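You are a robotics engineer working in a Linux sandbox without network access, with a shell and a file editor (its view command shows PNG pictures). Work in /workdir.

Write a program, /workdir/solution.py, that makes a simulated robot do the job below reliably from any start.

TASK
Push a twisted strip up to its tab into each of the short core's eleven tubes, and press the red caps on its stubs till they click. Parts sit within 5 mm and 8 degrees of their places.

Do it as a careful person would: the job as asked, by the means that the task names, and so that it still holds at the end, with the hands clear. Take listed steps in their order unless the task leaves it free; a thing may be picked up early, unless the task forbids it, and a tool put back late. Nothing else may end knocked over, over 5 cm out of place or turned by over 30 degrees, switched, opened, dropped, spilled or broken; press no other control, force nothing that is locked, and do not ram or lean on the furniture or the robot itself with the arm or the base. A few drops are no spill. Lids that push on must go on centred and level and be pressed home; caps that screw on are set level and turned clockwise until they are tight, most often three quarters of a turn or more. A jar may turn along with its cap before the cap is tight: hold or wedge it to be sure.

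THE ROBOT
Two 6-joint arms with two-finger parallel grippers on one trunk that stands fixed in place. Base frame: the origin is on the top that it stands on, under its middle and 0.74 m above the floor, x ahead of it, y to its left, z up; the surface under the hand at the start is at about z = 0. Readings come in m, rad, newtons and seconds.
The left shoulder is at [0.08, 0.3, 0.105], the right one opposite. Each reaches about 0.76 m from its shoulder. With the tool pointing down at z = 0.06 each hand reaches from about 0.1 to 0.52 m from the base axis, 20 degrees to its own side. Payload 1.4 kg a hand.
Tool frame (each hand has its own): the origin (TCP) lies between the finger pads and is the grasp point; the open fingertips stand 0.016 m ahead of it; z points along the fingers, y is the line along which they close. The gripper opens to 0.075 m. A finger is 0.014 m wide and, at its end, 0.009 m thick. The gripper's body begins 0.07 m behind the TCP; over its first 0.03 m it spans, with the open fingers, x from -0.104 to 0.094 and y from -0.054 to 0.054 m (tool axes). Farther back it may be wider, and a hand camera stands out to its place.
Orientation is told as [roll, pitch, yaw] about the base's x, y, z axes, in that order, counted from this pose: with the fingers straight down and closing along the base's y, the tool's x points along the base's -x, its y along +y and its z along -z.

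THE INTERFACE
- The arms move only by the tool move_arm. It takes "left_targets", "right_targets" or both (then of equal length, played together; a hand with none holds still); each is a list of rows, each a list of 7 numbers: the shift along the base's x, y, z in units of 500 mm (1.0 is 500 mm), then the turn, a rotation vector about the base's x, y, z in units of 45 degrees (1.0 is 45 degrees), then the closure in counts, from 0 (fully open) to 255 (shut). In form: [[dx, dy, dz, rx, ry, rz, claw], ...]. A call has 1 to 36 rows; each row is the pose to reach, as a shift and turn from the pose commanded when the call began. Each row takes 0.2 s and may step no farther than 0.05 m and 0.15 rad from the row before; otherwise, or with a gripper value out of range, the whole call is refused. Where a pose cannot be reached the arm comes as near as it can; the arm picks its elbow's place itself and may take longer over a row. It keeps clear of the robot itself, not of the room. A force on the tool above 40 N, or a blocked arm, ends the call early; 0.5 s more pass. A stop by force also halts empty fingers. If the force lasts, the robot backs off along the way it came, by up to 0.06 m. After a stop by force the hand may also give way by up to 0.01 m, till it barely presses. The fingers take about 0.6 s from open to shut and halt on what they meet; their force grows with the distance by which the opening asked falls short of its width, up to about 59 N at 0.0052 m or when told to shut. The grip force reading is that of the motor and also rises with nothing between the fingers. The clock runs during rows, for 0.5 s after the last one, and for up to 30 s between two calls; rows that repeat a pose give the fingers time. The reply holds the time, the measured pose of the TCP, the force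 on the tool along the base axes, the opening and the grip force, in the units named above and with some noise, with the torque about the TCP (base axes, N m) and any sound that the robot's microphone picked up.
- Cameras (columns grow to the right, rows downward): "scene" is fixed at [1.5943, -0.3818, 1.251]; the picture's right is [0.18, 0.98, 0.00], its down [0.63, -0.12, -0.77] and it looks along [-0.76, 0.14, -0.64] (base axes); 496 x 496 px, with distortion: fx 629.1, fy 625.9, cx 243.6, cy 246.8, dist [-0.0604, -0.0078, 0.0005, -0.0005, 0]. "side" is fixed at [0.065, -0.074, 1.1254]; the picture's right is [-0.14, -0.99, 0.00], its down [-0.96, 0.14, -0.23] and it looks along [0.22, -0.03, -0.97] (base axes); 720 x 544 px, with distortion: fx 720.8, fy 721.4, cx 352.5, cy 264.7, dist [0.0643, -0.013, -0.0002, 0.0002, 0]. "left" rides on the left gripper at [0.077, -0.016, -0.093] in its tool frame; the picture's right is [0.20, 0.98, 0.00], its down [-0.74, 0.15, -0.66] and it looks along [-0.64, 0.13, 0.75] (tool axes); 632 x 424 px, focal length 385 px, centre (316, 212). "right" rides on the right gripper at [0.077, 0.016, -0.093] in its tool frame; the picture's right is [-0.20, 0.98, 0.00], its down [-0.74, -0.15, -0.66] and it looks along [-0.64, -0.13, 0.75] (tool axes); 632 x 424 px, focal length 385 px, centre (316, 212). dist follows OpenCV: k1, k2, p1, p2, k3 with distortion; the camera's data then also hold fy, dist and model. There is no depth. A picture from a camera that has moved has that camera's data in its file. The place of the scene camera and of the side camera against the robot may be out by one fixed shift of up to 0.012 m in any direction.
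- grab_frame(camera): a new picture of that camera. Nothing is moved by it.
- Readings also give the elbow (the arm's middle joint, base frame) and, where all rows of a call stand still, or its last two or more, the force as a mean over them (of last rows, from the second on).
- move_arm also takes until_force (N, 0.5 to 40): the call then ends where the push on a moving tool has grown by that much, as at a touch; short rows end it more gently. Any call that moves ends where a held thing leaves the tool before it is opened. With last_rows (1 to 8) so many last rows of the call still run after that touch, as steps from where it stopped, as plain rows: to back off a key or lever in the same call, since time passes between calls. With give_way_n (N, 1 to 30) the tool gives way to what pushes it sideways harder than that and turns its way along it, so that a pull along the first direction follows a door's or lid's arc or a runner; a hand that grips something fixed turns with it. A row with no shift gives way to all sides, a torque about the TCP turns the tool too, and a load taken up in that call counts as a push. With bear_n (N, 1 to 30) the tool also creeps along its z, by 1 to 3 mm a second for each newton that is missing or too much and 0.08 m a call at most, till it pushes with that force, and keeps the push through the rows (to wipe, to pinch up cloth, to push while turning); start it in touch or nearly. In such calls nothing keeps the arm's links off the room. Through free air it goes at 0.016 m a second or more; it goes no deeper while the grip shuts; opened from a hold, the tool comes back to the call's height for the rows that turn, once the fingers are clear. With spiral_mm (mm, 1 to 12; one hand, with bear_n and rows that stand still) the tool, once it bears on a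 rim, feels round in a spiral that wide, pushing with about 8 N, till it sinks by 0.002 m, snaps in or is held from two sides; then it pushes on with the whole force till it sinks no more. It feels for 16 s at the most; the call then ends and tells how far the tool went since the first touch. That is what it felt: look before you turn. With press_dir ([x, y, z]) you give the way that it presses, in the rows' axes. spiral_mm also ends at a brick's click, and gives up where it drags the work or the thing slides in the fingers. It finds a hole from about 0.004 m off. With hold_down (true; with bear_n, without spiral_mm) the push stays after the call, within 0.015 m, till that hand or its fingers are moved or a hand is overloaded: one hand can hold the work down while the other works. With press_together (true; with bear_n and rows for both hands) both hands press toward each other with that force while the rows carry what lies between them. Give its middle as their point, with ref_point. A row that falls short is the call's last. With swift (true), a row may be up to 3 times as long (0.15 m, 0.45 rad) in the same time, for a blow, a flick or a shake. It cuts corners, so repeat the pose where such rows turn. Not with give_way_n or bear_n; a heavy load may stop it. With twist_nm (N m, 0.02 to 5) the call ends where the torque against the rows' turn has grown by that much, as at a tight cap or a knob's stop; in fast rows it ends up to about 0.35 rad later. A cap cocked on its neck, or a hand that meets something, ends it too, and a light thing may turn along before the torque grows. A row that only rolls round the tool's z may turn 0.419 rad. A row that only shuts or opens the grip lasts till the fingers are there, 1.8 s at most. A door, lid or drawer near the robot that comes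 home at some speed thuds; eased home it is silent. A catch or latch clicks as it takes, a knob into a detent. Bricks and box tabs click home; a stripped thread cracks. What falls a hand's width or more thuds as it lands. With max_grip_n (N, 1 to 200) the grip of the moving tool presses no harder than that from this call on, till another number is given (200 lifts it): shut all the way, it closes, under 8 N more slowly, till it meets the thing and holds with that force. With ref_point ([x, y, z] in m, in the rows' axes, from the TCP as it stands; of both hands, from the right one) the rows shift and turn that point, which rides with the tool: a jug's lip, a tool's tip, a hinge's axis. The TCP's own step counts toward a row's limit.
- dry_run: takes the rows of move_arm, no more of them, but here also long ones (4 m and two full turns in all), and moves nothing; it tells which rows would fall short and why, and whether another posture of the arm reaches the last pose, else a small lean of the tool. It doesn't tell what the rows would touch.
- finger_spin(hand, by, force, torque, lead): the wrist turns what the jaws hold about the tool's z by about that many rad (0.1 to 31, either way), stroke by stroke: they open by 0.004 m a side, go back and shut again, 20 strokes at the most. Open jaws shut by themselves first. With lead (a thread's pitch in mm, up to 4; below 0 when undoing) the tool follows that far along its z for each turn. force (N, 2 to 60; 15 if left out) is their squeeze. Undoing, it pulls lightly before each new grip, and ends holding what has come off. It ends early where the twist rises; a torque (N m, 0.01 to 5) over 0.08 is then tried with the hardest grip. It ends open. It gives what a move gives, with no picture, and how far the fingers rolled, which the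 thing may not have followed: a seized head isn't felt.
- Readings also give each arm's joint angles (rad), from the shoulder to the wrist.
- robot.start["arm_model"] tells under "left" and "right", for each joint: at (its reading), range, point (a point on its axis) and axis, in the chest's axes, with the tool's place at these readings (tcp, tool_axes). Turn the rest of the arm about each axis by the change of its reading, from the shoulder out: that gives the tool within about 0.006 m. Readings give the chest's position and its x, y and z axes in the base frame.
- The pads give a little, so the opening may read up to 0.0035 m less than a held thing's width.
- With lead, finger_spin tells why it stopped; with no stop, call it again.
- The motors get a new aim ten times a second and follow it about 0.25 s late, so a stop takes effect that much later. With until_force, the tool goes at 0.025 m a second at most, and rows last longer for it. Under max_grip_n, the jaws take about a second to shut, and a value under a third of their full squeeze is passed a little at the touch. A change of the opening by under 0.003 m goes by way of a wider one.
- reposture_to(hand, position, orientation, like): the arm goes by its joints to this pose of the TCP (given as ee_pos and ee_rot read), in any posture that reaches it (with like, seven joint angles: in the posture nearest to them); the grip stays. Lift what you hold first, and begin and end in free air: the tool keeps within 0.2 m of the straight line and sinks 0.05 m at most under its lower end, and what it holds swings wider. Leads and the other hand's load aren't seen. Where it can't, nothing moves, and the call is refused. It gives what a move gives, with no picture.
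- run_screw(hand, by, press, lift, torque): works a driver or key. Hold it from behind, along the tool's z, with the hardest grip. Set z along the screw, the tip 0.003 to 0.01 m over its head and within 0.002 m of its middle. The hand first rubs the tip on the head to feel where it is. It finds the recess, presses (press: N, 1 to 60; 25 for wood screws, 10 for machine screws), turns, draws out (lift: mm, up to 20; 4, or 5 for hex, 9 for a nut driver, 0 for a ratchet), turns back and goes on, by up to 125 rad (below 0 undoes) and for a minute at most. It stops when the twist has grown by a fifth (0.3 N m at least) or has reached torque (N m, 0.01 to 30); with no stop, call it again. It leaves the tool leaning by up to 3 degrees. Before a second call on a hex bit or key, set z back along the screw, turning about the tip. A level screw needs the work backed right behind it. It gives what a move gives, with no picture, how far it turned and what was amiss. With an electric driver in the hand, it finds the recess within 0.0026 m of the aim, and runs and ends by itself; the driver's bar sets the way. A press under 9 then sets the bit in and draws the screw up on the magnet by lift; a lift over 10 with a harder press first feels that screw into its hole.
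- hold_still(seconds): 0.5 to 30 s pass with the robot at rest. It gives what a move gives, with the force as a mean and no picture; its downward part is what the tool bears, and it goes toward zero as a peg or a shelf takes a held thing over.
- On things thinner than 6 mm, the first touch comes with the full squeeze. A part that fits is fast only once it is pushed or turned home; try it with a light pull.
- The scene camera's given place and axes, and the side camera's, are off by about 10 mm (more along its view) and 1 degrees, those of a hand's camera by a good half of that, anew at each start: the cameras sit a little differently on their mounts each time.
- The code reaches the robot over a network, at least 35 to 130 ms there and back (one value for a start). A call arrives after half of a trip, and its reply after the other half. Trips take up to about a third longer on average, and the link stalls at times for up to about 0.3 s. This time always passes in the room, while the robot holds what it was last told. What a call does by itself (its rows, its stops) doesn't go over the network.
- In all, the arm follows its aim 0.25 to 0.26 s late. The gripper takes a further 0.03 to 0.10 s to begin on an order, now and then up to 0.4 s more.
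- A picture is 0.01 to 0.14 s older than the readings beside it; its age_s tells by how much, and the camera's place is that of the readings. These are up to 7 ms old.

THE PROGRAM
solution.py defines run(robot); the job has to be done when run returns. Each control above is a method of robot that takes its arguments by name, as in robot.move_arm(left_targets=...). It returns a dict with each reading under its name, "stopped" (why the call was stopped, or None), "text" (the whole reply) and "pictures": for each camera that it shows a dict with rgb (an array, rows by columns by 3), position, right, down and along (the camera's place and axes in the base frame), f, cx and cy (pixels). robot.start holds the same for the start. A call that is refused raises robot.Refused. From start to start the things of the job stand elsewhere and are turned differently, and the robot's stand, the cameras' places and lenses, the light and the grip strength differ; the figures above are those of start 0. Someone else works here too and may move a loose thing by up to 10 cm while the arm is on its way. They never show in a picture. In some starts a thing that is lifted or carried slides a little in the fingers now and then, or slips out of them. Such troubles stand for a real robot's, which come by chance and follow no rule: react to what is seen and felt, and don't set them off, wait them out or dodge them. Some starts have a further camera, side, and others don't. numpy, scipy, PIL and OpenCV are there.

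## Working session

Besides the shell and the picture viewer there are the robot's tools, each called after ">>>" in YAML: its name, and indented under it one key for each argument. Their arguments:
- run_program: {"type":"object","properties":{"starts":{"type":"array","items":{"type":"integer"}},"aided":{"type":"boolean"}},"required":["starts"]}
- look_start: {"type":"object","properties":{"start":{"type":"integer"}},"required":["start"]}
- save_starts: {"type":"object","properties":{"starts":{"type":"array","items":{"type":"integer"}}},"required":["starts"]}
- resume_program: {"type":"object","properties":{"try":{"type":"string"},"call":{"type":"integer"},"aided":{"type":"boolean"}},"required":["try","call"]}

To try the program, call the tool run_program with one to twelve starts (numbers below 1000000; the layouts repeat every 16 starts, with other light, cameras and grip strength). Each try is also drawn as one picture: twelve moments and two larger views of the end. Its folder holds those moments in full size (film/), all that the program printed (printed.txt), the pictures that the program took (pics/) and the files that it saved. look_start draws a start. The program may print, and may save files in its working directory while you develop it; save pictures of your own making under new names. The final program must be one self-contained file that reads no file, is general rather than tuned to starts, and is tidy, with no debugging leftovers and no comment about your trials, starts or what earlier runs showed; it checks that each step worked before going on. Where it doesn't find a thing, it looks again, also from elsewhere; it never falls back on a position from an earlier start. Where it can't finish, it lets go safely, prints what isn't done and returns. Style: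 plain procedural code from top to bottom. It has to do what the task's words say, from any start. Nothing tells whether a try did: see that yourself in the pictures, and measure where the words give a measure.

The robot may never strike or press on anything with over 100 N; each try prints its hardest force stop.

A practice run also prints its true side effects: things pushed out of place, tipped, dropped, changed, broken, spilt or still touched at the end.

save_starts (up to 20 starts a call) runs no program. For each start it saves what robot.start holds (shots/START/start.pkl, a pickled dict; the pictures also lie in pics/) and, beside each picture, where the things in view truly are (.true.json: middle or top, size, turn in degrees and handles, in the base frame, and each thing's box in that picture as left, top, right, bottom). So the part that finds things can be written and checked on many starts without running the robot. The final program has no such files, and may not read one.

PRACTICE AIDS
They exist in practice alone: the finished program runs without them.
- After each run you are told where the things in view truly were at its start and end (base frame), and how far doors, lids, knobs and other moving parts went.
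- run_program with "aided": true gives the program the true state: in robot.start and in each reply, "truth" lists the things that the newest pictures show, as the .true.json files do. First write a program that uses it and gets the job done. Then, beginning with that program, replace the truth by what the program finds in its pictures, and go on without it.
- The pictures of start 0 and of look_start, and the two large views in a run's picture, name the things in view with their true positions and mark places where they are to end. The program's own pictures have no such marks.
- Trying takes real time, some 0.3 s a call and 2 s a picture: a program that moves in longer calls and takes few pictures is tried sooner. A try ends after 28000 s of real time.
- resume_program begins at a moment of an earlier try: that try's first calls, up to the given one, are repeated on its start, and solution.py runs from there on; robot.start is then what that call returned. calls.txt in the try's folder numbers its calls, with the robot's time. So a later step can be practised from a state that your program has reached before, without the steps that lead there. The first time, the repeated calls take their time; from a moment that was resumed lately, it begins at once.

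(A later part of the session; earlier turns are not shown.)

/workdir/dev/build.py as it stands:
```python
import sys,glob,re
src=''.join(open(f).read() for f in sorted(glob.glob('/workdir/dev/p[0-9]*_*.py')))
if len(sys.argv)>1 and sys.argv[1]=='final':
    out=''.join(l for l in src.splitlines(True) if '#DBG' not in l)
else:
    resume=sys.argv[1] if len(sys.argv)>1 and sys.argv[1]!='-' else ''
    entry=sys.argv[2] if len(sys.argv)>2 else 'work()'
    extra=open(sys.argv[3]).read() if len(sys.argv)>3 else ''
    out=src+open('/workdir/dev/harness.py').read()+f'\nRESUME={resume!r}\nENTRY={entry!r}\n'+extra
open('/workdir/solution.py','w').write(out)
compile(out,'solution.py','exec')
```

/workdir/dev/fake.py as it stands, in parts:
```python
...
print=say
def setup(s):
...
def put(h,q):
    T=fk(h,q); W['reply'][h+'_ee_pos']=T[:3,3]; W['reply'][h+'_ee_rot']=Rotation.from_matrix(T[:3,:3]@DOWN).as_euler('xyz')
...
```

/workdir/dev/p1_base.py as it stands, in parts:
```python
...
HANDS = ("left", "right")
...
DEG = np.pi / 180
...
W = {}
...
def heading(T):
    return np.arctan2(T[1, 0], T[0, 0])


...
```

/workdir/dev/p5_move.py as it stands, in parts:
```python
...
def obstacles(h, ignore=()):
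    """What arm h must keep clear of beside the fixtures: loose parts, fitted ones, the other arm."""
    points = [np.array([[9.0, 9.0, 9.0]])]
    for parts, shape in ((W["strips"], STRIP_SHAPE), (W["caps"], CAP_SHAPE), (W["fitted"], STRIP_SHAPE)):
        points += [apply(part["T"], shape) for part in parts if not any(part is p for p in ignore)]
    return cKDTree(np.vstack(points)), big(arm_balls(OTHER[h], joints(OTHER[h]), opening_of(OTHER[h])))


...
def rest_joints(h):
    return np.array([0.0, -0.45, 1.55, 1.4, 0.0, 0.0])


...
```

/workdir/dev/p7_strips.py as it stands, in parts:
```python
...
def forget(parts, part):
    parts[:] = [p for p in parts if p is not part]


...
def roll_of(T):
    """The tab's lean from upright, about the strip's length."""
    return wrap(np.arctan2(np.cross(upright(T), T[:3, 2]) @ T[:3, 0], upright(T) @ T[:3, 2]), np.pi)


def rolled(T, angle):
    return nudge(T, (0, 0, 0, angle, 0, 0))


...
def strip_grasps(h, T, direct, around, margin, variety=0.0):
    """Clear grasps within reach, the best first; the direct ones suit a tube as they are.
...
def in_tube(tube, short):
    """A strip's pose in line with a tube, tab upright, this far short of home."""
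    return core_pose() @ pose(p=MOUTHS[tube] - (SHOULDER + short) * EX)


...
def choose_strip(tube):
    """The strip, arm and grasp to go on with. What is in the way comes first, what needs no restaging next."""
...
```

```bash
cd /workdir/dev; cat p7_strips.py
```

```text
# ---------------------------------------------------------------- taking parts up and laying them down

def holds(h):
    """Whether the shut fingers read otherwise than they do when empty."""
    opening, force = W["empty"][h]
    return opening_of(h) > opening + 0.0003 or W["reply"][h + "_grip_force"] > force + 4


def forget(parts, part):
    parts[:] = [p for p in parts if p is not part]


def close_up(h, part, shape, facing):
    """Look at a part from just above, if possible with the hand turned as it will take it."""
    X, view, around = apply(part["T"], shape), blank_view(h), obstacles(h)
    turn = heading(facing @ pose(DOWN))
    part.update(whole=False, support=0)
    for yaw, pitch, ahead, height in itertools.product((0, -20, 20), (0, 12), (0.05, 0.035), (0.075, 0.06, 0.09)):
        R = rot(EZ * (turn + yaw * DEG)) @ DOWN @ rot(-EY * pitch * DEG)
        T = pose(R, part["T"][:3, 3] - R @ (-ahead, 0, height))
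        q = ik(h, T)
        if (in_range(q) and shown(view, T, X, around[1][:0]).all()
                and np.all(clearances(h, q, FULL_OPENING, around)[:2] > 0.012) and travel(h, q, FULL_OPENING)):
            view = look_round(h)
            dbg("close", part["whole"], part.get("support"), part["T"][:3, 3], heading(part["T"]) / DEG, roll_of(part["T"]) / DEG, show=(view, dbg_parts()))  #DBG
            break
    if not part["whole"]:
        view = scan(h, X, distances=(0.18, 0.26))
        dbg("scan", part["whole"], part.get("support"), part["T"][:3, 3], heading(part["T"]) / DEG, roll_of(part["T"]) / DEG, show=(view, dbg_parts()))  #DBG


def is_clear(h, tool, up, opening, around, margins):
    """Whether the hand can come down to a grasp, shut and rise again."""
    qs = [ik(h, shifted(tool, d)) for d in (0 * up, 0.015 * up, 0.04 * up, 0.04 * up + 0.04 * EZ)]
    checks = zip(qs + qs[:1], [opening] * 4 + [opening / 3])
    return (all(in_range(q, 0.06) for q in qs)
            and all(np.all(clearances(h, q, o, around)[:2] > margins) for q, o in checks))


def pick(h, grasp, lift):
    """Take a part as planned, `lift` higher than the map has it, and raise it. True if it was taken."""
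    tool, up = shifted(grasp["tool"], lift * EZ), grasp["up"]
    if not travel(h, ik(h, shifted(tool, 0.04 * up)), grasp["opening"]):
        return False
    if set_down(h, tool, up, 0.001):
        dbg("at grasp", gap(tool, tool_pose(h)) * SC)  #DBG
        grip(h, 0)
        dbg("shut", opening_of(h), W["reply"][h + "_grip_force"], holds(h), gap(tool, tool_pose(h)) * SC)  #DBG
        if holds(h):
            grasp["grip"] = grasp["taken"] = grasp["grips"][int(opening_of(h) > 0.012)]
            W["held"][h] = grasp
            raised = shifted(tool, 0.04 * up)
            play(h, line(h, tool, raised, 0.012) + line(h, raised, shifted(raised, 0.04 * EZ), 0.02))
            return True
        grip(h, grasp["opening"])
    move(h, shifted(tool, 0.05 * up), 0.015)
    return False


def let_go(h, wider=0.02):
    """Open by degrees, so that the fingers steady the part as it settles, and rise."""
    W["held"][h], T = None, fk(h, commanded(h))
    steps = np.arange(0.004, wider + 0.001, 0.004)
    rise = 0.5 * abs(T[2, 1]) * steps
    play(h, [ik(h, shifted(T, z * EZ)) for z in rise], opening_of(h) + steps, contact=True)
    for z in (0.06, 0.035):
        if in_range(ik(h, shifted(T, z * EZ)), 0):
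            move(h, shifted(T, z * EZ), 0.015)
            break


def lay_down(h, place, parts):
    """Carry what is held to a place on the mat and leave it there. True if it got there."""
    tool, T = place
    if not (travel(h, ik(h, shifted(tool, 0.06 * EZ))) and set_down(h, tool, EZ, 0.003) and holds(h)):
        return False
    dbg("laid", T[:3, 3], heading(T) / DEG, roll_of(T) / DEG, opening_of(h))  #DBG
    parts.append({"T": T, "support": 0, "whole": False, "fails": W["held"][h]["fails"]})
    let_go(h)
    return True


def free_spots(shape, around):
    """Poses on the mat before the core where a part would lie in the clear, the roomiest first."""
    x, y, yaw = W["random"].uniform((0.12, -0.45, -2.2), (core_pose()[0, 3], 0.45, 2.2), (900, 3)).T
    spots = [pose(rot(EZ * a), (u, v, 0.012)) for u, v, a in zip(x, y, yaw)]
    X = np.array([apply(S, shape) for S in spots])
    room = np.minimum(around[0].query(X)[0], fixed_distance(X.reshape(-1, 3)).reshape(len(X), -1))
    cost = 0.25 * abs(yaw) + 0.3 * abs(y) - 20 * np.minimum(room.min(1), 0.04) - 10 * np.minimum(room[:, 0], 0.06)
    return (spots[k] for k in np.argsort(cost) if room[k].min() > 0.02 and X[k, :, 0].min() > 0.09
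            and on_mat(spots[k][:3, 3]) and not by_the_mouths(X[k]))


def by_the_mouths(X):
    """Whether any of these points would be hard to get at once the tabs stand out over it."""
    Y = apply(inv(core_pose()), X)
    return bool(np.any((Y[:, 0] > -0.045) & (Y[:, 0] < 0.01) & (abs(Y[:, 1]) < 0.165)))


def resting(h, tool, grasp, around):
    """The tool's pose, at the height that holds its part just over the mat; None if there's no room for it."""
    if not in_range(ik(h, tool)):
        return None
    lowest = apply(tool, np.vstack([apply(grasp["grip"], grasp["shape"]), hand_balls(h, 0.024)[:, :3]]))[:, 2].min()
    tool = shifted(tool, -lowest * EZ)
    qs = [ik(h, shifted(tool, z * EZ)) for z in (0, 0.012, 0.07)]
    free = all(in_range(q, 0.08) and np.all(clearances(h, q, opening, around)[:2] > (-0.001, 0.004))
               for q, opening in zip(qs, (0.024, 0.045, 0.045)))
    return tool if free else None


# ---------------------------------------------------------------- grasps on strips

TAB_GRIP, READY = -0.063, TIP - SHOULDER + 0.014


def upright(T):
    return unit(EZ - T[:3, 0] * T[2, 0])


def roll_of(T):
    """The tab's lean from upright, about the strip's length."""
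    return wrap(np.arctan2(np.cross(upright(T), T[:3, 2]) @ T[:3, 0], upright(T) @ T[:3, 2]), np.pi)


def rolled(T, angle):
    return nudge(T, (0, 0, 0, angle, 0, 0))


def lean(grip):
    """How far a held strip is rolled from having its tab along the fingers."""
    return np.arctan2(-grip[2, 1], -grip[2, 2])


def holding(T, grip):
    """The tool's pose that brings a held strip's axis onto T's, with the fingers along T's z."""
    return T @ inv(rolled(grip, -lean(grip)))


def hand_over(T, x, depth, tilt=0.0, pitch=0.0, way=1):
    """The tool astride a strip at x, its fingertips `depth` past the axis.

    It tilts about the strip and pitches along it; with way 1 its camera is on the tab's side.
    """
    along = way * T[:3, 0]
    up = rot(T[:3, 0] * tilt) @ upright(T)
    R = np.c_[-along, np.cross(up, along), -up] @ rot(-EY * pitch)
    return pose(R, apply(T, (x, 0, 0)) - depth * up - R @ (0.001, 0, FINGER_TIP))


def grasp_choices(T, direct):
    """Grasps on the tab's faces, on its edges or on a neck: cost, x, tilt, pitch, way, opening, least depth."""
    for tilt, pitch, way in itertools.product(np.arange(-40, 41, 8) * DEG, np.array([15, 25, 5, 35]) * DEG,
                                              (1,) if direct else (1, -1)):
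        rest, cost = wrap(roll_of(T) - tilt, np.pi), abs(pitch - 17 * DEG) + abs(tilt)
        across, high = 2 * HALF_TAB * abs(np.sin(rest)), HALF_TAB * np.cos(rest)
        if abs(rest) < 50 * DEG:
            yield cost + 3 * rest ** 2, TAB_GRIP, tilt, pitch, way, across + 0.014, 0.001
        if abs(rest) > 66 * DEG:
            yield cost + 1.3 + 100 * high, TAB_GRIP, tilt, pitch, way, across + 0.011, high + 0.002
        necks = TWIST_START + HALF_TURN * (rest / np.pi % 1 + np.arange(3))
        for x, opening, depth in itertools.product(() if direct else necks, (0.027, 0.02), (0.007, 0.003)):
            if TWIST_START + 0.006 < x < 0.052:
                yield cost + 6.5 + 5 * abs(x) - 55 * opening - 250 * depth, x, tilt, pitch, way, opening, depth


def strip_grasps(h, T, direct, around, margin, variety=0.0):
    """Clear grasps within reach, the best first; the direct ones suit a tube as they are.

    The jaws turn a tab till its faces lie on them, unless they catch it by its edges.
    """
    choices = sorted(grasp_choices(T, direct), key=lambda c: c[0] + variety * W["random"].random())
    for _, x, tilt, pitch, way, opening, least in choices:
        up = rot(T[:3, 0] * tilt) @ upright(T)
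        for depth in np.arange(0.007, least - 0.0005, -0.002):
            tool = hand_over(T, x, depth, tilt, pitch, way)
            if not in_range(ik(h, tool), 0.06):
                break
            if is_clear(h, tool, up, opening, around, (0.001, margin)):
                grip = inv(tool) @ T
                turned = rolled(grip, -wrap(lean(grip), np.pi)) if x == TAB_GRIP else grip
                yield {"tool": tool, "up": up, "opening": opening, "shape": STRIP_SHAPE,
                       "info": (float(round(x, 3)), round(tilt / DEG), round(pitch / DEG), way, float(round(depth, 3)), float(round(opening, 3)), round(wrap(lean(grip), np.pi) / DEG)),  #DBG
                       "grip": turned if least < 0.0015 else grip, "grips": (turned, grip)}
                break


def in_tube(tube, short):
    """A strip's pose in line with a tube, tab upright, this far short of home."""
    return core_pose() @ pose(p=MOUTHS[tube] - (SHOULDER + short) * EX)


def squaring_pose(tube, short, roll=0.0):
    """The tool on a tab's end, leaning back so far that it can push the tab home."""
    return hand_over(in_tube(tube, short), TAB_END + 0.004, 0.005, roll, 36 * DEG)


def checking_pose(tube, yaw):
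    return hand_over(in_tube(tube, 0) @ pose(rot(EZ * yaw), TAB_END * EX), -0.025, -0.045, pitch=12 * DEG)


def seating_way(h, tube):
    return [squaring_pose(tube, 0), squaring_pose(tube, 0.04), checking_pose(tube, -38 * DEG * SIDE[h])]


def can_insert(h, tube, grip=None):
    grip = inv(hand_over(np.eye(4), TAB_GRIP, 0.004, pitch=15 * DEG)) if grip is None else grip
    way = [holding(in_tube(tube, short), grip) for short in (READY, 0.015)] + seating_way(h, tube)
    return all(in_range(ik(h, T), 0.1) for T in way)


def strip_place(h, grasp, takers, around):
    """Where to lay a strip so that one of the takers can get it by the tab: the tool's pose and the strip's."""
    for S in free_spots(SPINE * 1.15, around):
        able = [arm for arm in takers if in_range(ik(arm, hand_over(S, TAB_GRIP, 0, pitch=15 * DEG)), 0.25)]
        tool = resting(h, holding(S, grasp["grip"]), grasp, around) if able else None
        lies = [rolled(nudge(S, (0, 0, -0.003, 0, 0, yaw)), roll * DEG)
                for yaw, roll in ((0.2, 50), (-0.2, -50), (0.2, -78), (-0.2, 78))]
        if tool is not None and any(all(next(strip_grasps(arm, L, True, around, 0.008), None) for L in lies)
                                    for arm in able):
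            return tool, shifted(tool @ grasp["grip"], -0.002 * EZ)
    return None


def strip_plan(h, strip, tube, direct, margin):
    """A grasp that brings the strip to the tube, or else one with a place to lay it down; or None."""
    around, takers = obstacles(h, [strip]), [arm for arm in HANDS if can_insert(arm, tube)]
    options = strip_grasps(h, strip["T"], direct, around, margin, max(strip["fails"] - 1.3, 0))
    if direct:
        return next((g for g in options if can_insert(h, tube, g["grip"])), None) if h in takers else None
    for grasp in itertools.islice(options, 5):
        place = strip_place(h, grasp, takers, around)
        if place:
            return dict(grasp, place=place)
    return None


def burdened(strip):
    """Whether another strip lies across this one."""
    mine = apply(strip["T"], SPINE)
    for other in W["strips"]:
        d = apply(other["T"], SPINE)[:, None] - mine
        if other is not strip and np.any((np.hypot(d[..., 0], d[..., 1]) < 0.012) & (d[..., 2] > 0.005)):
            return True
    return False


def in_the_way(strip, tube):
    X = apply(inv(in_tube(tube, 0)) @ strip["T"], STRIP_SHAPE)
    return np.any((X[:, 0] > -0.25) & (X[:, 0] < SHOULDER) & (abs(X[:, 1]) < 0.025) & (X[:, 2] > -0.018))


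def soon_shut_in(strip, tube):
    """Whether the strip would be hard to get at with this tube filled."""
    X = apply(strip["T"], SPINE[:9])
    near = abs(apply(inv(in_tube(tube, 0)), X)[:, 1]) < 0.06
    return by_the_mouths(X[near])


def choose_strip(tube):
    """The strip, arm and grasp to go on with. What is in the way comes first, what needs no restaging next."""
    jobs = []
    for strip, h, direct, margin in itertools.product(W["strips"], HANDS, (True, False), (0.003, -0.002)):
        y = strip["T"][1, 3]
        cost = (not direct) + 1.2 * strip["fails"] + 2.5 * burdened(strip) + 1.5 * (margin < 0) - 0.5 * y
        cost += 0.2 * (not strip["whole"]) + 0.1 * (y * SIDE[h] < 0)
        cost -= 4 * in_the_way(strip, tube) + 3 * soon_shut_in(strip, tube)
        if y * SIDE[h] > -0.25 and strip["fails"] < 8:
            jobs.append((cost, strip, h, direct, margin))
    for _, strip, h, direct, margin in sorted(jobs, key=lambda job: job[0]):
        grasp = strip_plan(h, strip, tube, direct, margin)
        if grasp:
            return strip, h, grasp
    return None
```

```bash
cd /workdir/dev; cat p8_insert.py p9_main.py
```

```text
# ---------------------------------------------------------------- pushing strips in

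def watch(h, subject, middle, way):
    """Bring the other hand's camera to where it sees some points and the core, clear of h's way."""
    eye, marks = OTHER[h], apply(core_pose(), core_marks())
    X, weights = np.vstack([subject, marks]), np.r_[np.full(len(subject), 45 / len(subject)), np.ones(len(marks))]
    for _ in range(2):
        eyes = eyes_round(middle, (0.17, 0.36), (100 * SIDE[eye], 155 * SIDE[eye]), (20, 55), 150)
        penalties = 1.3 * np.linalg.norm(eyes - middle, axis=1) + np.maximum(0.55 - unit(eyes - middle)[:, 2], 0) / 2
        penalties += grazing(eyes, middle) + 0.2 * (np.linalg.norm(eyes - (tool_pose(eye) @ mount(eye))[:3, 3], axis=1) < 0.04)
        if go_to_see(eye, X, eyes, weights, penalties, way):
            return True
    return False


def watch_strip(h, tube):
    grip = W["held"][h]["grip"]
    subject = np.vstack([apply(tool_pose(h) @ grip, SPINE[4:]), apply(in_tube(tube, 0), STRIP_SHAPE[4::27])])
    way = [holding(in_tube(tube, short), grip) for short in (0.015, 0.07, READY)]
    way = [T for T in way if ik(h, T) is not None] + [tool_pose(h)]
    return watch(h, subject, apply(in_tube(tube, 0.04), (SHOULDER, 0, 0)), way)


def metal_within(view, T):
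    X = apply(T, np.vstack([strip_point(np.linspace(SHOULDER, TIP, 41), s) for s in (-0.7, 0, 0.7)]))
    uv = project(view, X[~in_core(X)])
    return np.sum((sample(view["pure"], uv) - 0.5) * sample(view["free"], uv))


def measure_grip(h):
    """Measure the held strip against the core with the other hand's camera. False if that fails."""
    view, held, tool = look(OTHER[h]), W["held"][h], tool_pose(h)
    sighted = sight_core(view)
    prior = tool @ held["taken"]
    pinch = rolled(prior, -lean(held["taken"])) @ pose(p=TAB_GRIP * EX)
    J = slopes(lambda d: gap(prior, nudge(pinch, d) @ inv(pinch) @ prior), np.zeros(6))
    cov = J @ np.diag(np.array([0.004, 0.0015, 0.004, 5 * DEG, 8 * DEG, 1.2 * DEG]) ** 2) @ J.T
    guesses = [nudge(pinch, (x, 0, z, 0, pitch * DEG, 0)) @ inv(pinch) @ prior for x, z, pitch in
               itertools.product((0, -0.005, 0.005), (0, -0.004, 0.004), np.arange(-36, 37, 3))]
    guesses = [tool @ held["grip"]] + sorted(guesses, key=lambda T: -metal_within(view, T))[:3]
    fits = [fit_outline([view], T, measure_strip, cov, (7, 5, 4, 3, 2, 1.5), prior)[0] for T in guesses]
    T = max(fits, key=lambda T: strip_support(view, T)[0])
    support, possible = strip_support(view, T)
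    dbg("grip", sighted, round(support), possible, gap(pinch, T @ inv(prior) @ pinch) * SC, (view["T"] - T)[:3, 3], show=(view, [T]))  #DBG
    if support < max(0.45 * possible, 40):
        return False
    held["grip"] = inv(tool) @ T
    return True


def strip_offsets(h, tube):
    """How far the held strip is short of home, and how far its tab's end and its tip are off the tube's axis."""
    T = inv(in_tube(tube, 0)) @ tool_pose(h) @ W["held"][h]["grip"]
    return -T[0, 3], *np.linalg.norm(apply(T, SPINE[[0, -1]])[:, 1:], axis=1)


def edge_gap(tool):
    """How far the tool can go along the tubes before its fingers' sloping backs meet the core's edge."""
    low, high = apply(inv(core_pose()) @ tool, [(-0.006, 0, FINGER_TIP), (-0.097, 0, -0.058)])
    return -np.interp(0.0675 - TUBE_Z, (low[2], high[2]), (low[0], high[0]))


def slide(h, tube, short, step, **options):
    """Move the held strip onto the tube's axis, this far short of home. Returns any trouble."""
    goal = holding(in_tube(tube, short), W["held"][h]["grip"])
    q = ik(h, goal)
    if not in_range(q) or clearances(h, q, 0.002, obstacles(h))[2] < 0:
        return "no room"
    return move(h, goal, step, **options)


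def line_up(h, tube):
    """Hold the strip just before the mouth and in line with it, as the other camera sees it. True if so."""
    for _ in range(5):
        if not holds(h) or not (measure_grip(h) or watch_strip(h, tube) and measure_grip(h)):
            return False
        short, tab_off, tip_off = strip_offsets(h, tube)
        dbg("off", short * 1000, tab_off * 1000, tip_off * 1000)  #DBG
        if slide(h, tube, READY, 0.01):
            return False
        settle(h, holding(in_tube(tube, READY), W["held"][h]["grip"]))
        if max(tab_off, tip_off) < 0.004:
            return True
    return False


def start_strip(h, tube):
    """Guide the held strip into the tube as far as the fingers let it. Returns what is left to go, or None."""
    held = W["held"][h]
    ready = holding(in_tube(tube, READY + 0.006), held["grip"])
    if not travel(h, ik(h, shifted(ready, 0.03 * EZ))) or move(h, ready, 0.015) or not watch_strip(h, tube):
        return None
    for _ in range(4):
        if not line_up(h, tube):
            return None
        trouble = slide(h, tube, READY - 0.04, 0.005, until_force=12)
        seen = holds(h) and measure_grip(h)
        short, tab_off, tip_off = strip_offsets(h, tube)
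        dbg("enter", trouble, seen, short * 1000, tab_off * 1000, tip_off * 1000, W["reply"][h + "_wrist_force"])  #DBG
        if seen and short < READY - 0.028 and tip_off < 0.005:
            last = short - edge_gap(holding(in_tube(tube, short), held["grip"])) + 0.005
            trouble = slide(h, tube, max(last, 0.012), 0.005, until_force=14)
            short = strip_offsets(h, tube)[0]
            dbg("in", trouble, last * 1000, short * 1000, W["reply"][h + "_wrist_force"])  #DBG
            if short < 0.045:
                return short
        if not holds(h) or move(h, shifted(tool_pose(h), (short - READY - 0.006) * core_pose()[:3, 0]), 0.008):
            return None
    return None


def square_tab(h, tube, short, roll, bias):
    """Take a tab by its end, turn it upright but for a bias, push it home and let go. True if it was there.

    A tab that lies flat is first tipped up by one finger that comes down beside its middle.
    """
    tool = squaring_pose(tube, short, bias)
    entry = shifted(tool, (0, -0.006 * np.sign(roll), -0.003)) if abs(roll) > 30 * DEG else tool
    above = shifted(entry, 0.03 * EZ)
    if not hop(h, above, 0.022):
        return False
    settle(h, above, 0.001)
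    play(h, line(h, above, entry, 0.006) + line(h, entry, tool, 0.006))
    settle(h, tool)
    grip(h, 0)
    there = holds(h)
    dbg("tab held", there, opening_of(h), gap(tool, tool_pose(h)) * SC)  #DBG
    if there and opening_of(h) < 0.006:
        move(h, squaring_pose(tube, -0.0015, bias), 0.005, contact=True)
    dbg("squared", holds(h), W["reply"][h + "_wrist_force"], gap(squaring_pose(tube, 0, bias), tool_pose(h)) * SC)  #DBG
    step_off(h)
    return there


def step_off(h):
    """Open the fingers round a tab and rise clear of it."""
    W["held"][h] = None
    grip(h, opening_of(h) + 0.013, contact=True)
    move(h, shifted(tool_pose(h), (-0.004, 0, 0.032)), 0.012)


def hop(h, T, opening):
    """Go to a pose over the tabs; straight there if it is near. True on arrival."""
    d = gap(tool_pose(h), T)
    if np.linalg.norm(d[:3]) < 0.09 and np.linalg.norm(d[3:]) < 1.3 and in_range(ik(h, T)):
        return not move(h, T, 0.03, rest=1, opening=opening)
    return travel(h, ik(h, T), opening)


def check_tab(h, tube):
    """Look at a tube aslant. Returns how far its strip is short of home, its roll, and whether that is sure."""
    found = [(0.0, 0.02, 0.0)]
    for yaw in np.array([-38, 26, -50]) * DEG * SIDE[h]:
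        if hop(h, checking_pose(tube, yaw), 0.06):
            view = look(h)
            sighted = sight_core(view)
            T, share = find_tab(view, tube)
            dbg("tab", sighted, share, gap(in_tube(tube, 0), T) * SC, true_tab(tube), show=(view, [(T, measure_tab)]))  #DBG
            found.append((share * (1 if sighted else 0.5), -gap(in_tube(tube, 0), T)[0], roll_of(T)))
            if found[-1][0] > 0.7:
                break
    share, short, roll = max(found)
    return short, roll, share > 0.66


def seat(h, tube, short, roll):
    """Bring a strip that lies in its tube home, with its tab upright, and note how it is seen to end."""
    mark_tube(tube, True)
    make_room(h, seating_way(h, tube))
    bias, misses = 0.0, 0
    for _ in range(8):
        there = square_tab(h, tube, max(short, 0), roll, bias)
        short, roll, sure = check_tab(h, tube)
        W["seated"][tube] = sure and short < 0.0025 and abs(roll) < 4.5 * DEG
        misses = 0 if there else misses + 1
        if W["seated"][tube]:
            return
        if misses > 1:
            mark_tube(tube, False)
            return
        bias = np.clip(bias - 0.6 * roll, -0.17, 0.17) if sure and abs(roll) < 20 * DEG else 0.0


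def mark_tube(tube, filled):
    W["filled"][tube] = filled
    W["fitted"] = [{"T": in_tube(k, 0)} for k in np.flatnonzero(W["filled"])]


def fill_tube(h, tube):
    """Put the held strip into a tube. True if it has left the hand that way."""
    short = start_strip(h, tube)
    if short is None:
        return False
    roll = roll_of(tool_pose(h) @ W["held"][h]["grip"])
    step_off(h)
    seat(h, tube, short, roll)
    return True


def parts_missing():
    return len(W["strips"]) + W["filled"].sum() < TUBES or len(W["caps"]) + sum(W["capped"]) < len(STUBS)


def take(h, part, parts, shape, grasp, plan):
    """Look closely at a part, plan anew and pick it up. Returns the grasp, or None."""
    part["fails"] += 1
    close_up(h, part, shape * 1.05, grasp["tool"])
    if not part["support"]:
        forget(parts, part)
        if parts_missing():
            search_near(part["T"][:3, 3])
        return None
    order = (True, False) if int(part["fails"]) % 3 else (False, True)
    plans = (plan(h, part, direct, margin) for margin in (0.003, -0.002) for direct in order)
    grasp = next(filter(None, plans), None) if part["whole"] else None
    dbg("plan", part.get("lift"), grasp and grasp["info"], grasp and "place" in grasp)  #DBG
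    if grasp is None or not pick(h, grasp, part["lift"]):
        return None
    grasp["fails"] = part["fails"] - 1 + 0.3
    forget(parts, part)
    return grasp


def give_up_hold(h, parts, place_for):
    """After a step has failed: lay down what is still held, or look for what has gone."""
    dbg("give up", holds(h), tool_pose(h)[:3, 3])  #DBG
    held = W["held"][h]
    held["fails"] += 1
    for _ in range(3):
        grip(h, 0)
        place = place_for(h, held, HANDS, obstacles(h)) if holds(h) else None
        if place and lay_down(h, place, parts):
            return
    where = (tool_pose(h) @ held["grip"])[:3, 3]
    if holds(h):
        move(h, shifted(tool_pose(h), (0.012 - where[2]) * EZ), 0.01, until_force=10)
    let_go(h)
    search_near(where)


def strip_step(tube):
    """Put a strip into the tube, or lay one ready for it. False if no strip can be had."""
    job = choose_strip(tube)
    if job is None:
        return False
    strip, h, grasp = job
    dbg("chose", tube, h, strip["T"][:3, 3], heading(strip["T"]) / DEG, roll_of(strip["T"]) / DEG, "place" in grasp)  #DBG
    grasp = take(h, strip, W["strips"], STRIP_SHAPE, grasp, lambda h, s, *how: strip_plan(h, s, tube, *how))
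    if grasp and not (lay_down(h, grasp["place"], W["strips"]) if "place" in grasp else fill_tube(h, tube)):
        give_up_hold(h, W["strips"], strip_place)
    return True


# ---------------------------------------------------------------- the job

def feel_empty_fingers():
    still = [[0, 0, 0, 0, 0, 0, 255]] * 4
    reply = call("move_arm", left_targets=still, right_targets=still)
    W["empty"] = {h: (reply[h + "_opening"], reply[h + "_grip_force"]) for h in HANDS}
    dbg("empty", W["empty"])  #DBG


def find_everything():
    places = [np.array([0.34, y, TUBE_Z]) for y in (0, 0.12, -0.12)]
    for h in HANDS:
        if not (find_core(h, places) and calibrate(h)):
            return False
        dbg("found", W["cal"][24:], offsets(h) / DEG)  #DBG
        places = [core_pose()[:3, 3]]
    survey(mat_points())
    dbg_map()  #DBG
    return True


def clear_the_mouths():
    """Move caps that the tabs would shut in."""
    for _ in range(5):
        checkpoint()  #DBG
        if not cap_step([cap for cap in W["caps"] if by_the_mouths(apply(cap["T"], CAP_SHAPE))], None):
            break


def crowding_caps():
    return [cap for cap in W["caps"]
            if any(cdist(apply(strip["T"], SPINE), cap["T"][None, :3, 3]).min() < 0.06 for strip in W["strips"])]


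def fill_tubes():
    surveys = 0
    for _ in range(60):
        checkpoint()  #DBG
        if W["filled"].all() or surveys > 3:
            break
        if not strip_step(int(np.argmin(W["filled"]))) and not (surveys and cap_step(crowding_caps(), None)):
            surveys += 1
            survey(mat_points())
            dbg_map()  #DBG


def inspect_tabs():
    """Look at every tab and seat again those that have shifted, till they and their neighbours are right."""
    doubtful = W["filled"].copy()
    for _ in range(3 * TUBES):
        if not doubtful.any():
            break
        checkpoint()  #DBG
        tube = int(np.argmax(doubtful))
        h = max(HANDS, key=lambda arm: can_insert(arm, tube) + SIDE[arm] * in_tube(tube, 0)[1, 3])
        make_room(h, seating_way(h, tube))
        short, roll, sure = check_tab(h, tube)
        W["seated"][tube], doubtful[tube] = sure and short < 0.0035 and abs(roll) < 5.5 * DEG, False
        if not W["seated"][tube]:
            seat(h, tube, short, roll)
            doubtful |= W["filled"] & (abs(np.arange(TUBES) - tube) == 1)


def cap_stubs():
    surveys = 0
    for _ in range(16):
        checkpoint()  #DBG
        if all(W["capped"]) or surveys > 2:
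            break
        if not any(cap_step(W["caps"], stub) for stub, done in enumerate(W["capped"]) if not done):
            surveys += 1
            survey(mat_points())


def report():
    for tube in np.flatnonzero(~W["seated"]):
        print(f"Not done: tube {tube + 1} from the left", "is not seated." if W["filled"][tube] else "has no strip.")
    for stub, side in enumerate(HANDS):
        if not W["clicked"][stub]:
            print(f"Not done: the {side} stub", "has a cap that isn't home." if W["capped"][stub] else "has no cap.")


def work():
    clear_the_mouths()
    for _ in range(3):
        fill_tubes()
        filled = W["filled"].copy()
        inspect_tabs()
        if np.array_equal(filled, W["filled"]):
            break
    cap_stubs()


def run(robot):
    W.update(robot=robot, reply=robot.start, random=np.random.default_rng(0), strips=[], caps=[], fitted=[],
             filled=np.zeros(TUBES, bool), seated=np.zeros(TUBES, bool), capped=[False, False], clicked=[False, False],
             claw=dict.fromkeys(HANDS, 0), aim=dict.fromkeys(HANDS), held=dict.fromkeys(HANDS))
    start_calibration(robot.start)
    feel_empty_fingers()
    for h in HANDS:
        park(h)
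    if find_everything():
        work()
    else:
        print("Not done: the core was not found.")
    for h in HANDS:
        park(h)
    report()
```

```bash
cd /workdir/dev; cat p5_move.py fake.py
```

```text
# ---------------------------------------------------------------- clearance

LINK_BALLS = 13


@functools.lru_cache(256)
def hand_balls(h, opening):
    """Balls (x, y, z, radius with margin) in the tool frame that fill the fingers and the hand."""
    balls = []
    for t in (0, 0.08, 0.17, 0.28, 0.4, 0.55, 0.75, 1):
        back, thick, z = -0.006 - 0.091 * t, 0.003 + 0.026 * t, FINGER_TIP - (FINGER_TIP + 0.058) * t
        for x in np.linspace(back, 0.008, 3 + int(5 * t)):
            balls += [(x, side * (opening / 2 + y), z, 0.008 * t) for side in (1, -1) for y in (0, thick)]
    balls += [(x, y, -0.083, 0.022) for x in np.linspace(-0.088, 0, 5) for y in np.linspace(-0.04, 0.04, 4)]
    balls += [(-0.044, 0, -0.12, 0.04), (0.01, 0, -0.12, 0.028), (0.05, 0, -0.12, 0.028),
              (0.09, -0.018 * SIDE[h], -0.115, 0.034)]
    return np.array(balls)


def arm_balls(h, q, opening):
    """The same in the room, with what the hand holds and, last, the links from the upper arm on."""
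    T, (shoulder, elbow, wrist, centre) = arm_chain(h, q)
    hand = hand_balls(h, opening)
    held = W["held"][h]
    if held is not None:
        hand = np.vstack([hand, np.c_[apply(held["grip"], held["shape"]), np.zeros(len(held["shape"]))]])
    outward = -rot(EZ * q[0]) @ rot(EY * q[1:4].sum()) @ EX
    links = [(*p, 0.045) for p in np.r_[np.linspace(shoulder, elbow, 6)[2:], np.linspace(elbow, wrist, 6)]]
    links += [(*centre, 0.06), (*(centre + 0.055 * outward), 0.05), (*(wrist + 0.03 * outward), 0.06)]
    return np.vstack([np.c_[apply(T, hand[:, :3]), hand[:, 3]], links])


def fixed_distance(X):
    """From the core, the racks, the leaflet, the wall and the robot's column."""
    Y = apply(inv(core_pose()), X) + EZ * TUBE_Z
    d = np.maximum(FIXTURES[..., 0].T[..., None] - Y.T[:, None], Y.T[:, None] - FIXTURES[..., 1].T[..., None])
    fixtures = np.sqrt(np.sum(np.maximum(d, 0) ** 2, 0)) + np.minimum(d.max(0), 0)
    leaflet = np.maximum.reduce([(0.165 - Y[:, 0]) * 0.82 + Y[:, 2] * 0.57, abs(Y[:, 1]) - 0.25, Y[:, 2] - 0.28])
    column = np.hypot(X[:, 0], X[:, 1]) - 0.07
    feet = np.maximum(np.hypot(X[:, 0] - 0.05, abs(X[:, 1]) - 0.3) - 0.071, X[:, 2] - 0.135)
    return np.minimum.reduce([fixtures.min(0), leaflet, WALL - Y[:, 1], column, feet])


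def obstacles(h, ignore=()):
    """What arm h must keep clear of beside the fixtures: loose parts, fitted ones, the other arm."""
    points = [np.array([[9.0, 9.0, 9.0]])]
    for parts, shape in ((W["strips"], STRIP_SHAPE), (W["caps"], CAP_SHAPE), (W["fitted"], STRIP_SHAPE)):
        points += [apply(part["T"], shape) for part in parts if not any(part is p for p in ignore)]
    return cKDTree(np.vstack(points)), big(arm_balls(OTHER[h], joints(OTHER[h]), opening_of(OTHER[h])))


def big(balls):
    """The large balls and a fourth of the small ones."""
    return balls[(balls[:, 3] > 0.004) | (np.arange(len(balls)) % 4 == 0)]


def clearances(h, q, opening, around):
    """The arm's least distances from the table, fixtures and itself, from parts and from the other arm."""
    balls, (parts, other) = arm_balls(h, q, opening), around
    X, r = balls[:, :3], balls[:, 3]
    arms = cdist(X, other[:, :3]) - r[:, None] - other[:, 3]
    fixed = np.minimum(fixed_distance(X), X[:, 2])
    fixed[:-LINK_BALLS] = np.minimum(fixed[:-LINK_BALLS], cdist(X[:-LINK_BALLS], X[-LINK_BALLS:][:4]).min(1) - 0.044)
    return np.array([np.min(fixed - r), np.min(parts.query(X)[0] - r), arms.min()])


def in_range(q, margin=0.03):
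    return q is not None and np.all(q > Q_LOW + margin) and np.all(q < Q_HIGH - margin) and q[2] > 0.55


# ---------------------------------------------------------------- moving

def call(control, **arguments):
    W["reply"] = getattr(W["robot"], control)(**arguments)
    return W["reply"]


def joints(h):
    return ik(h, read_pose(h)) + offsets(h)


def tool_pose(h):
    return fk(h, joints(h))


def opening_of(h):
    return W["reply"][h + "_opening"]


def play(h, path, opening=None, contact=False, **options):
    """Run the arm through joint angles. Returns why it ended early, or None.

    Rows count from the measured pose, so that repeating a goal corrects the arm's lag;
    after a move in contact they count from the pose that was commanded.
    """
    start = read_pose(h) if W["aim"][h] is None else W["aim"][h]
    aims, rows = [fk(h, q - offsets(h)) for q in path], []
    for A, width in zip(aims, np.broadcast_to(opening, len(aims))):
        if width is not None:
            W["claw"][h] = float(np.clip(255 * (1 - width / FULL_OPENING), 0, 255))
        rows.append([*(2 * (A - start)[:3, 3]), *(rotvec(A[:3, :3] @ start[:3, :3].T) / (45 * DEG)), W["claw"][h]])
    try:
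        reply = call("move_arm", **{h + "_targets": rows}, **options)
    except W["robot"].Refused as refusal:
        dbg("REFUSED", refusal)  #DBG
        return str(refusal)
    trouble = reply["stopped"] or ("out of reach" if "out of reach" in reply["text"] else None)
    W["aim"][h] = aims[-1] if contact and not trouble else None
    return trouble


def commanded(h):
    return joints(h) if W["aim"][h] is None else ik(h, W["aim"][h]) + offsets(h)


def line(h, A, B, step):
    """Joint angles along the straight way between two tool poses."""
    d = gap(A, B)
    n = int(max(np.linalg.norm(d[:3]) / step, np.linalg.norm(d[3:]) / (4 * step))) + 1
    return [ik(h, nudge(A, d * k / n)) for k in range(1, n + 1)]


def move(h, T, step=0.025, rest=0, **options):
    """Move the tool straight to a pose."""
    path = line(h, fk(h, commanded(h)), T, step)
    if any(q is None for q in path) or len(path) > 30:
        return "out of reach"
    return play(h, path + path[-1:] * rest, **options)


def settle(h, T, within=0.0008):
    """Take out the arm's lag; a turn counts by what it does a strip's length away."""
    for _ in range(3):
        d = gap(tool_pose(h), T)
        if max(np.linalg.norm(d[:3]), 0.1 * np.linalg.norm(d[3:])) < within:
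            break
        move(h, T)


def set_down(h, T, up, press):
    """Come down to a pose along `up`. If something is met just short of it, stay there without pressing."""
    above = shifted(T, 0.015 * up)
    if move(h, above, 0.015):
        return False
    settle(h, above, 0.0012)
    move(h, shifted(T, -press * up), 0.004, contact=True, until_force=16)
    miss = (tool_pose(h) - T)[:3, 3]
    high, aside = miss @ up, miss - (miss @ up) * up
    dbg("down", high * 1000, aside * 1000, W["reply"][h + "_wrist_force"])  #DBG
    if high > 0.008 or np.linalg.norm(aside) > 0.006:
        return False
    return not move(h, shifted(T, (high + 0.0005) * up - aside), contact=True)


def grip(h, opening, **options):
    return play(h, [commanded(h)] * 2, opening, **options)


def sweep(h, a, b):
    """Joint angles from a to b, in steps that fit a row."""
    n = int(max(abs(b - a).max() / 0.11, 1))
    while True:
        path = np.linspace(a, b, n + 1)
        poses = [fk(h, q) for q in path]
        steps = np.array([gap(A, B) for A, B in zip(poses, poses[1:])])
        if np.linalg.norm(steps[:, :3], axis=1).max() < 0.042 and np.linalg.norm(steps[:, 3:], axis=1).max() < 0.135:
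            return list(path[1:])
        n += 1 + n // 6


def route(h, goal):
    """A free way to the goal, by one more posture if need be; None if none is found."""
    around, start = obstacles(h), commanded(h)
    ends = np.minimum(*(clearances(h, q, opening_of(h), around) for q in (start, goal)))
    margins = np.minimum(ends - 0.002, (0.02, 0.02, 0.025))
    vias = [(start + goal) / 2, rest_joints(h)]
    vias += list((start + goal) / 2 + (0, -0.2, -0.1, 0, 0, 0)
                 + W["random"].normal(size=(150, 6)) * (0.3, 0.25, 0.3, 0.3, 0.3, 0.3))
    for via in sorted(vias, key=lambda q: np.linalg.norm(q - start) + np.linalg.norm(q - goal)):
        if in_range(via) and np.all(clearances(h, via, opening_of(h), around) > margins):
            path = sweep(h, start, via) + sweep(h, via, goal)
            if all(np.all(clearances(h, q, opening_of(h), around) > margins) for q in path):
                return path
    return None


def rest_joints(h):
    return np.array([0.0, -0.45, 1.55, 1.4, 0.0, 0.0])


def travel(h, goal, opening=None, make_way=True):
    """Go to a posture through free air; the other arm makes way if it must. True on arrival."""
    if not in_range(goal, 0):
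        return False
    if make_way and clearances(h, goal, FULL_OPENING, obstacles(h))[2] < 0.02:
        park(OTHER[h])
    path = route(h, goal)
    if path is None and make_way and park(OTHER[h]):
        path = route(h, goal)
    if path is None:
        return False
    path.append(goal)
    return not any(play(h, path[k:k + 36], opening) for k in range(0, len(path), 36))


def make_room(h, way):
    """Park the other arm if it is near any of these tool poses."""
    around = obstacles(h)
    if any(q is not None and clearances(h, q, FULL_OPENING, around)[2] < 0.015 for q in (ik(h, T) for T in way)):
        park(OTHER[h])


def park(h):
    return abs(joints(h) - rest_joints(h)).max() > 0.05 and travel(h, rest_joints(h), make_way=False)


# ---------------------------------------------------------------- looking

def look(h):
    """Take a picture with this hand's camera; what either arm hides is masked."""
    picture = W["robot"].grab_frame(camera=h)["pictures"][h]
    view = make_view(h, picture, opening_of(h))
    hidden = np.zeros(view["grey"].shape, np.uint8)
    for part in hand_parts(opening_of(OTHER[h])):
        cover(view, hidden, apply(tool_pose(OTHER[h]), part))
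    for *p, r in arm_balls(OTHER[h], joints(OTHER[h]), 0):
        depth = apply(inv(view["T"]), p)[2]
        if r > 0.025 and depth > r:
            centre = np.round(project(view, p)).astype(int).tolist()
            cv2.circle(hidden, centre, int(0.9 * r * view["f"] / depth), 1, -1)
    view["free"] *= 1 - cv2.dilate(hidden, np.ones((5, 5)))
    return view


def blank_view(h):
    """A view in the tool's frame with the fingers' mask, to judge what a pose would show."""
    view = {"T": mount(h), "f": 385.0, "centre": np.array([316.0, 212.0])}
    hidden = np.ones((424, 632), np.uint8)
    hidden[1:-1, 1:-1] = 0
    for part in hand_parts(FULL_OPENING):
        cover(view, hidden, part)
    view["free"] = 1 - cv2.dilate(hidden, np.ones((31, 31))).astype(np.float32)
    return view


def shown(view, T, X, blockers):
    """Which points the camera would see with the tool at T, past some balls."""
    Y = apply(inv(T), X)
    seen = (sample(view["free"], project(view, Y)) > 0.99) & (apply(inv(view["T"]), Y)[:, 2] > 0.05)
    eye = apply(T, view["T"][:3, 3])
    rays, centres = X - eye, blockers[:, :3] - eye
    t = np.clip(rays @ centres.T / np.sum(rays ** 2, 1)[:, None], 0, 1)
    return seen & np.all(np.linalg.norm(t[..., None] * rays[:, None] - centres, axis=2) > blockers[:, 3] + 0.003, 1)


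def viewpoints(h, X, weights, eyes, penalties=0.0, way=None):
    """Free postures that show points X from one of the given eyes, the best first.

    The other arm is reckoned with only if its way is given, as tool poses; else it can make room.
    """
    view, (parts, other), rng, now = blank_view(h), obstacles(h), W["random"], joints(h)
    middle = np.average(X, 0, weights)
    options = []
    for eye, penalty in zip(eyes, np.broadcast_to(penalties, len(eyes))):
        ahead = unit(middle - eye)
        right = unit(np.cross(ahead, (0.01, 0.002, 1)))
        aimed = np.c_[right, np.cross(ahead, right), ahead]
        for turn in np.arange(12) * 30 * DEG + rng.uniform(0, 30 * DEG):
            off_centre = rot((rng.uniform(-0.4, 0), rng.uniform(-0.2, 0.2), 0))
            T = pose(aimed @ rot(EZ * turn) @ off_centre, eye) @ inv(view["T"])
            q = ik(h, T) if T[2, 3] > 0.04 else None
            if in_range(q, 0.06):
                share = np.average(shown(view, T, X, other if way else other[:0]), 0, weights)
                options.append((penalty - share + 0.015 * np.linalg.norm(q - now), q))
    other = np.vstack([other] + [big(arm_balls(OTHER[h], ik(OTHER[h], T), 0.02)) for T in way or ()])
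    for _, q in sorted(options, key=lambda o: o[0]):
        if np.all(clearances(h, q, FULL_OPENING, (parts, other)) > (0.02, 0.02, 0.025 if way else -9)):
            yield q


def eyes_round(point, distances, bearings, elevations, count=60):
    """Random places round a point, within ranges of distance, bearing and elevation (degrees)."""
    d, b, e = (W["random"].uniform(*sorted(span), count) for span in (distances, bearings, elevations))
    return point + d[:, None] * np.c_[np.cos(e * DEG) * np.cos(b * DEG), np.cos(e * DEG) * np.sin(b * DEG),
                                      np.sin(e * DEG)]


def go_to_see(h, X, eyes, weights=None, penalties=0.0, way=None):
    """Bring an empty hand to the best viewpoint that it can get to. True on arrival."""
    options = itertools.islice(viewpoints(h, X, weights, eyes, penalties, way), 4)
    return any(travel(h, q, FULL_OPENING, make_way=not way) for q in options)
"""Blind kinematic stand-in for the robot: checks that the planning code runs."""
import sys,pickle,time,json,glob,os; sys.path.insert(0,'/workdir'); os.makedirs('/tmp/f',exist_ok=True); os.chdir('/tmp/f')
import solution as S
from solution import *
print=say
def setup(s):
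    st=pickle.load(open(f'/workdir/shots/{s}/start.pkl','rb')); st.pop('pictures_',None)
    tr=json.load(open(sorted(glob.glob(f'/workdir/shots/{s}/pics/*scene*.true.json'))[0]))['things']
    W.update(robot=None, reply=dict(st), random=np.random.default_rng(0), filled=np.zeros(TUBES, bool), strips=[], caps=[], fitted=[], claw=dict.fromkeys(HANDS, 0), aim=dict.fromkeys(HANDS), held=dict.fromkeys(HANDS))
    start_calibration(st); lf=[t for t in tr if t['name']=='leaflet'][0]['centre']
    rk=[t['centre'] for t in tr if t['name'][0]=='t' and t['tilt']==0][0]
    ys=[rk[1]-np.sign(rk[1]-lf[1])*(0.218+0.033*k) for k in range(6)]
    W['cal'][24:]=rk[0]+0.001,min(ys,key=lambda y:abs(y-lf[1])),0
    for t in tr:
        if t['name'][0]=='t':
            r=t['tilt']*DEG if t['tilt']>3 else 0
            W['strips'].append(dict(T=pose(rot(EZ*t['yaw']*DEG)@rot(EX*r),t['centre']),whole=True,fails=0,support=200))
        if t['name'][0]=='r': W['caps'].append(dict(T=pose(p=t['centre']),whole=True,fails=0))
def put(h,q):
    T=fk(h,q); W['reply'][h+'_ee_pos']=T[:3,3]; W['reply'][h+'_ee_rot']=Rotation.from_matrix(T[:3,:3]@DOWN).as_euler('xyz')
if __name__=='__main__':
  for s in map(int,sys.argv[1:]):
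    setup(s); t=time.time()
    for h in HANDS: assert route(h,rest_joints(h)) is not None; put(h,rest_joints(h))
    out=[]
    for _ in range(30):
        if W['filled'].all(): break
        tube=int(np.argmin(W['filled'])); job=choose_strip(tube)
        if job is None: out.append('NONE'); break
        strip,h,g=job; forget(W['strips'],strip)
        if 'place' in g:
            T=g['place'][1]; r=roll_of(T); T=rolled(T,np.sign(r+1e-9)*max(abs(r),48*DEG)-r); T[2,3]=0.009
            W['strips'].append(dict(T=T,whole=True,fails=0,support=200)); out.append(h[0]+(('e' if abs(g['info'][-1])>55 else 's') if g['info'][0]==TAB_GRIP else 'n')+('-' if g['info'][3]<0 else ''))
        else: W['filled'][tube]=True; W['fitted'].append(dict(T=in_tube(tube,0),tube=tube)); out.append(h[0].upper()+('e' if abs(g['info'][-1])>55 else ''))
    print(s,W['cal'][24:26],' '.join(out),round(time.time()-t),' '.join(''.join(h[0] for h in HANDS if can_insert(h,k)) for k in range(11)),[(x['T'][:3,3],round(heading(x['T'])/DEG),round(roll_of(x['T'])/DEG)) for x in W['strips']])
```

```bash
cd /workdir/dev; cat > t60.py <<'E'
from fake import *
import collections
def until_none(s):
    setup(s)
    for h in HANDS: put(h,rest_joints(h))
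    for _ in range(30):
        if W['filled'].all(): return None
        tube=int(np.argmin(W['filled']))
        if len(W['strips'])==1 or (TARGET is not None and 0): return tube
        job=choose_strip(tube)
        if job is None: return tube
        strip,h,g=job; forget(W['strips'],strip)
        if 'place' in g:
            T=g['place'][1]; r=roll_of(T); T=rolled(T,np.sign(r+1e-9)*max(abs(r),48*DEG)-r); T[2,3]=0.009
            W['strips'].append(dict(T=T,whole=True,fails=0,support=200))
        else: W['filled'][tube]=True; W['fitted'].append(dict(T=in_tube(tube,0),tube=tube))
TARGET=None
for s in map(int,sys.argv[1:]):
    tube=until_none(s); st=W['strips'][0]
    print(s,tube,W['cal'][24:26],st['T'][:3,3],heading(st['T'])/DEG,roll_of(st['T'])/DEG,[c['T'][:2,3] for c in W['caps']])
    for h in HANDS:
        around=obstacles(h,[st])
        for m in (0.003,-0.002):
            gs=list(itertools.islice(strip_grasps(h,st['T'],False,around,m),12))
            print(h,m,len(gs),[g['info'] for g in gs[:12]])
    pickle.dump({k:v for k,v in W.items()},open(f'/tmp/f/none{s}.pkl','wb'))
E
python build.py; (python t60.py 1 5 > /tmp/a.txt &  python t60.py 13 14 > /tmp/b.txt; wait); cat /tmp/a.txt /tmp/b.txt | cut -c1-900
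```

```text
1 10 [ 0.36  -0.073] [ 0.345 -0.107  0.009] -84.0 -47.99999999999999 [array([0.448, 0.174]), array([ 0.234, -0.117])]
left 0.003 0 []
left -0.002 0 []
right 0.003 0 []
right -0.002 0 []
5 10 [0.31  0.094] [0.292 0.054 0.009] -95.0 -48.000000000000014 [array([0.167, 0.055]), array([0.287, 0.182])]
left 0.003 0 []
left -0.002 0 []
right 0.003 0 []
right -0.002 0 []
13 10 [ 0.36  -0.189] [ 0.359 -0.415  0.018] -94.0 0.0 [array([0.179, 0.03 ]), array([ 0.332, -0.141])]
left 0.003 0 []
left -0.002 0 []
right 0.003 0 []
right -0.002 0 []
14 10 [ 0.36  -0.006] [0.248 0.301 0.009] -91.0 75.00000000000001 [array([ 0.287, -0.048]), array([0.301, 0.007])]
left 0.003 0 []
left -0.002 0 []
right 0.003 0 []
right -0.002 0 []
```

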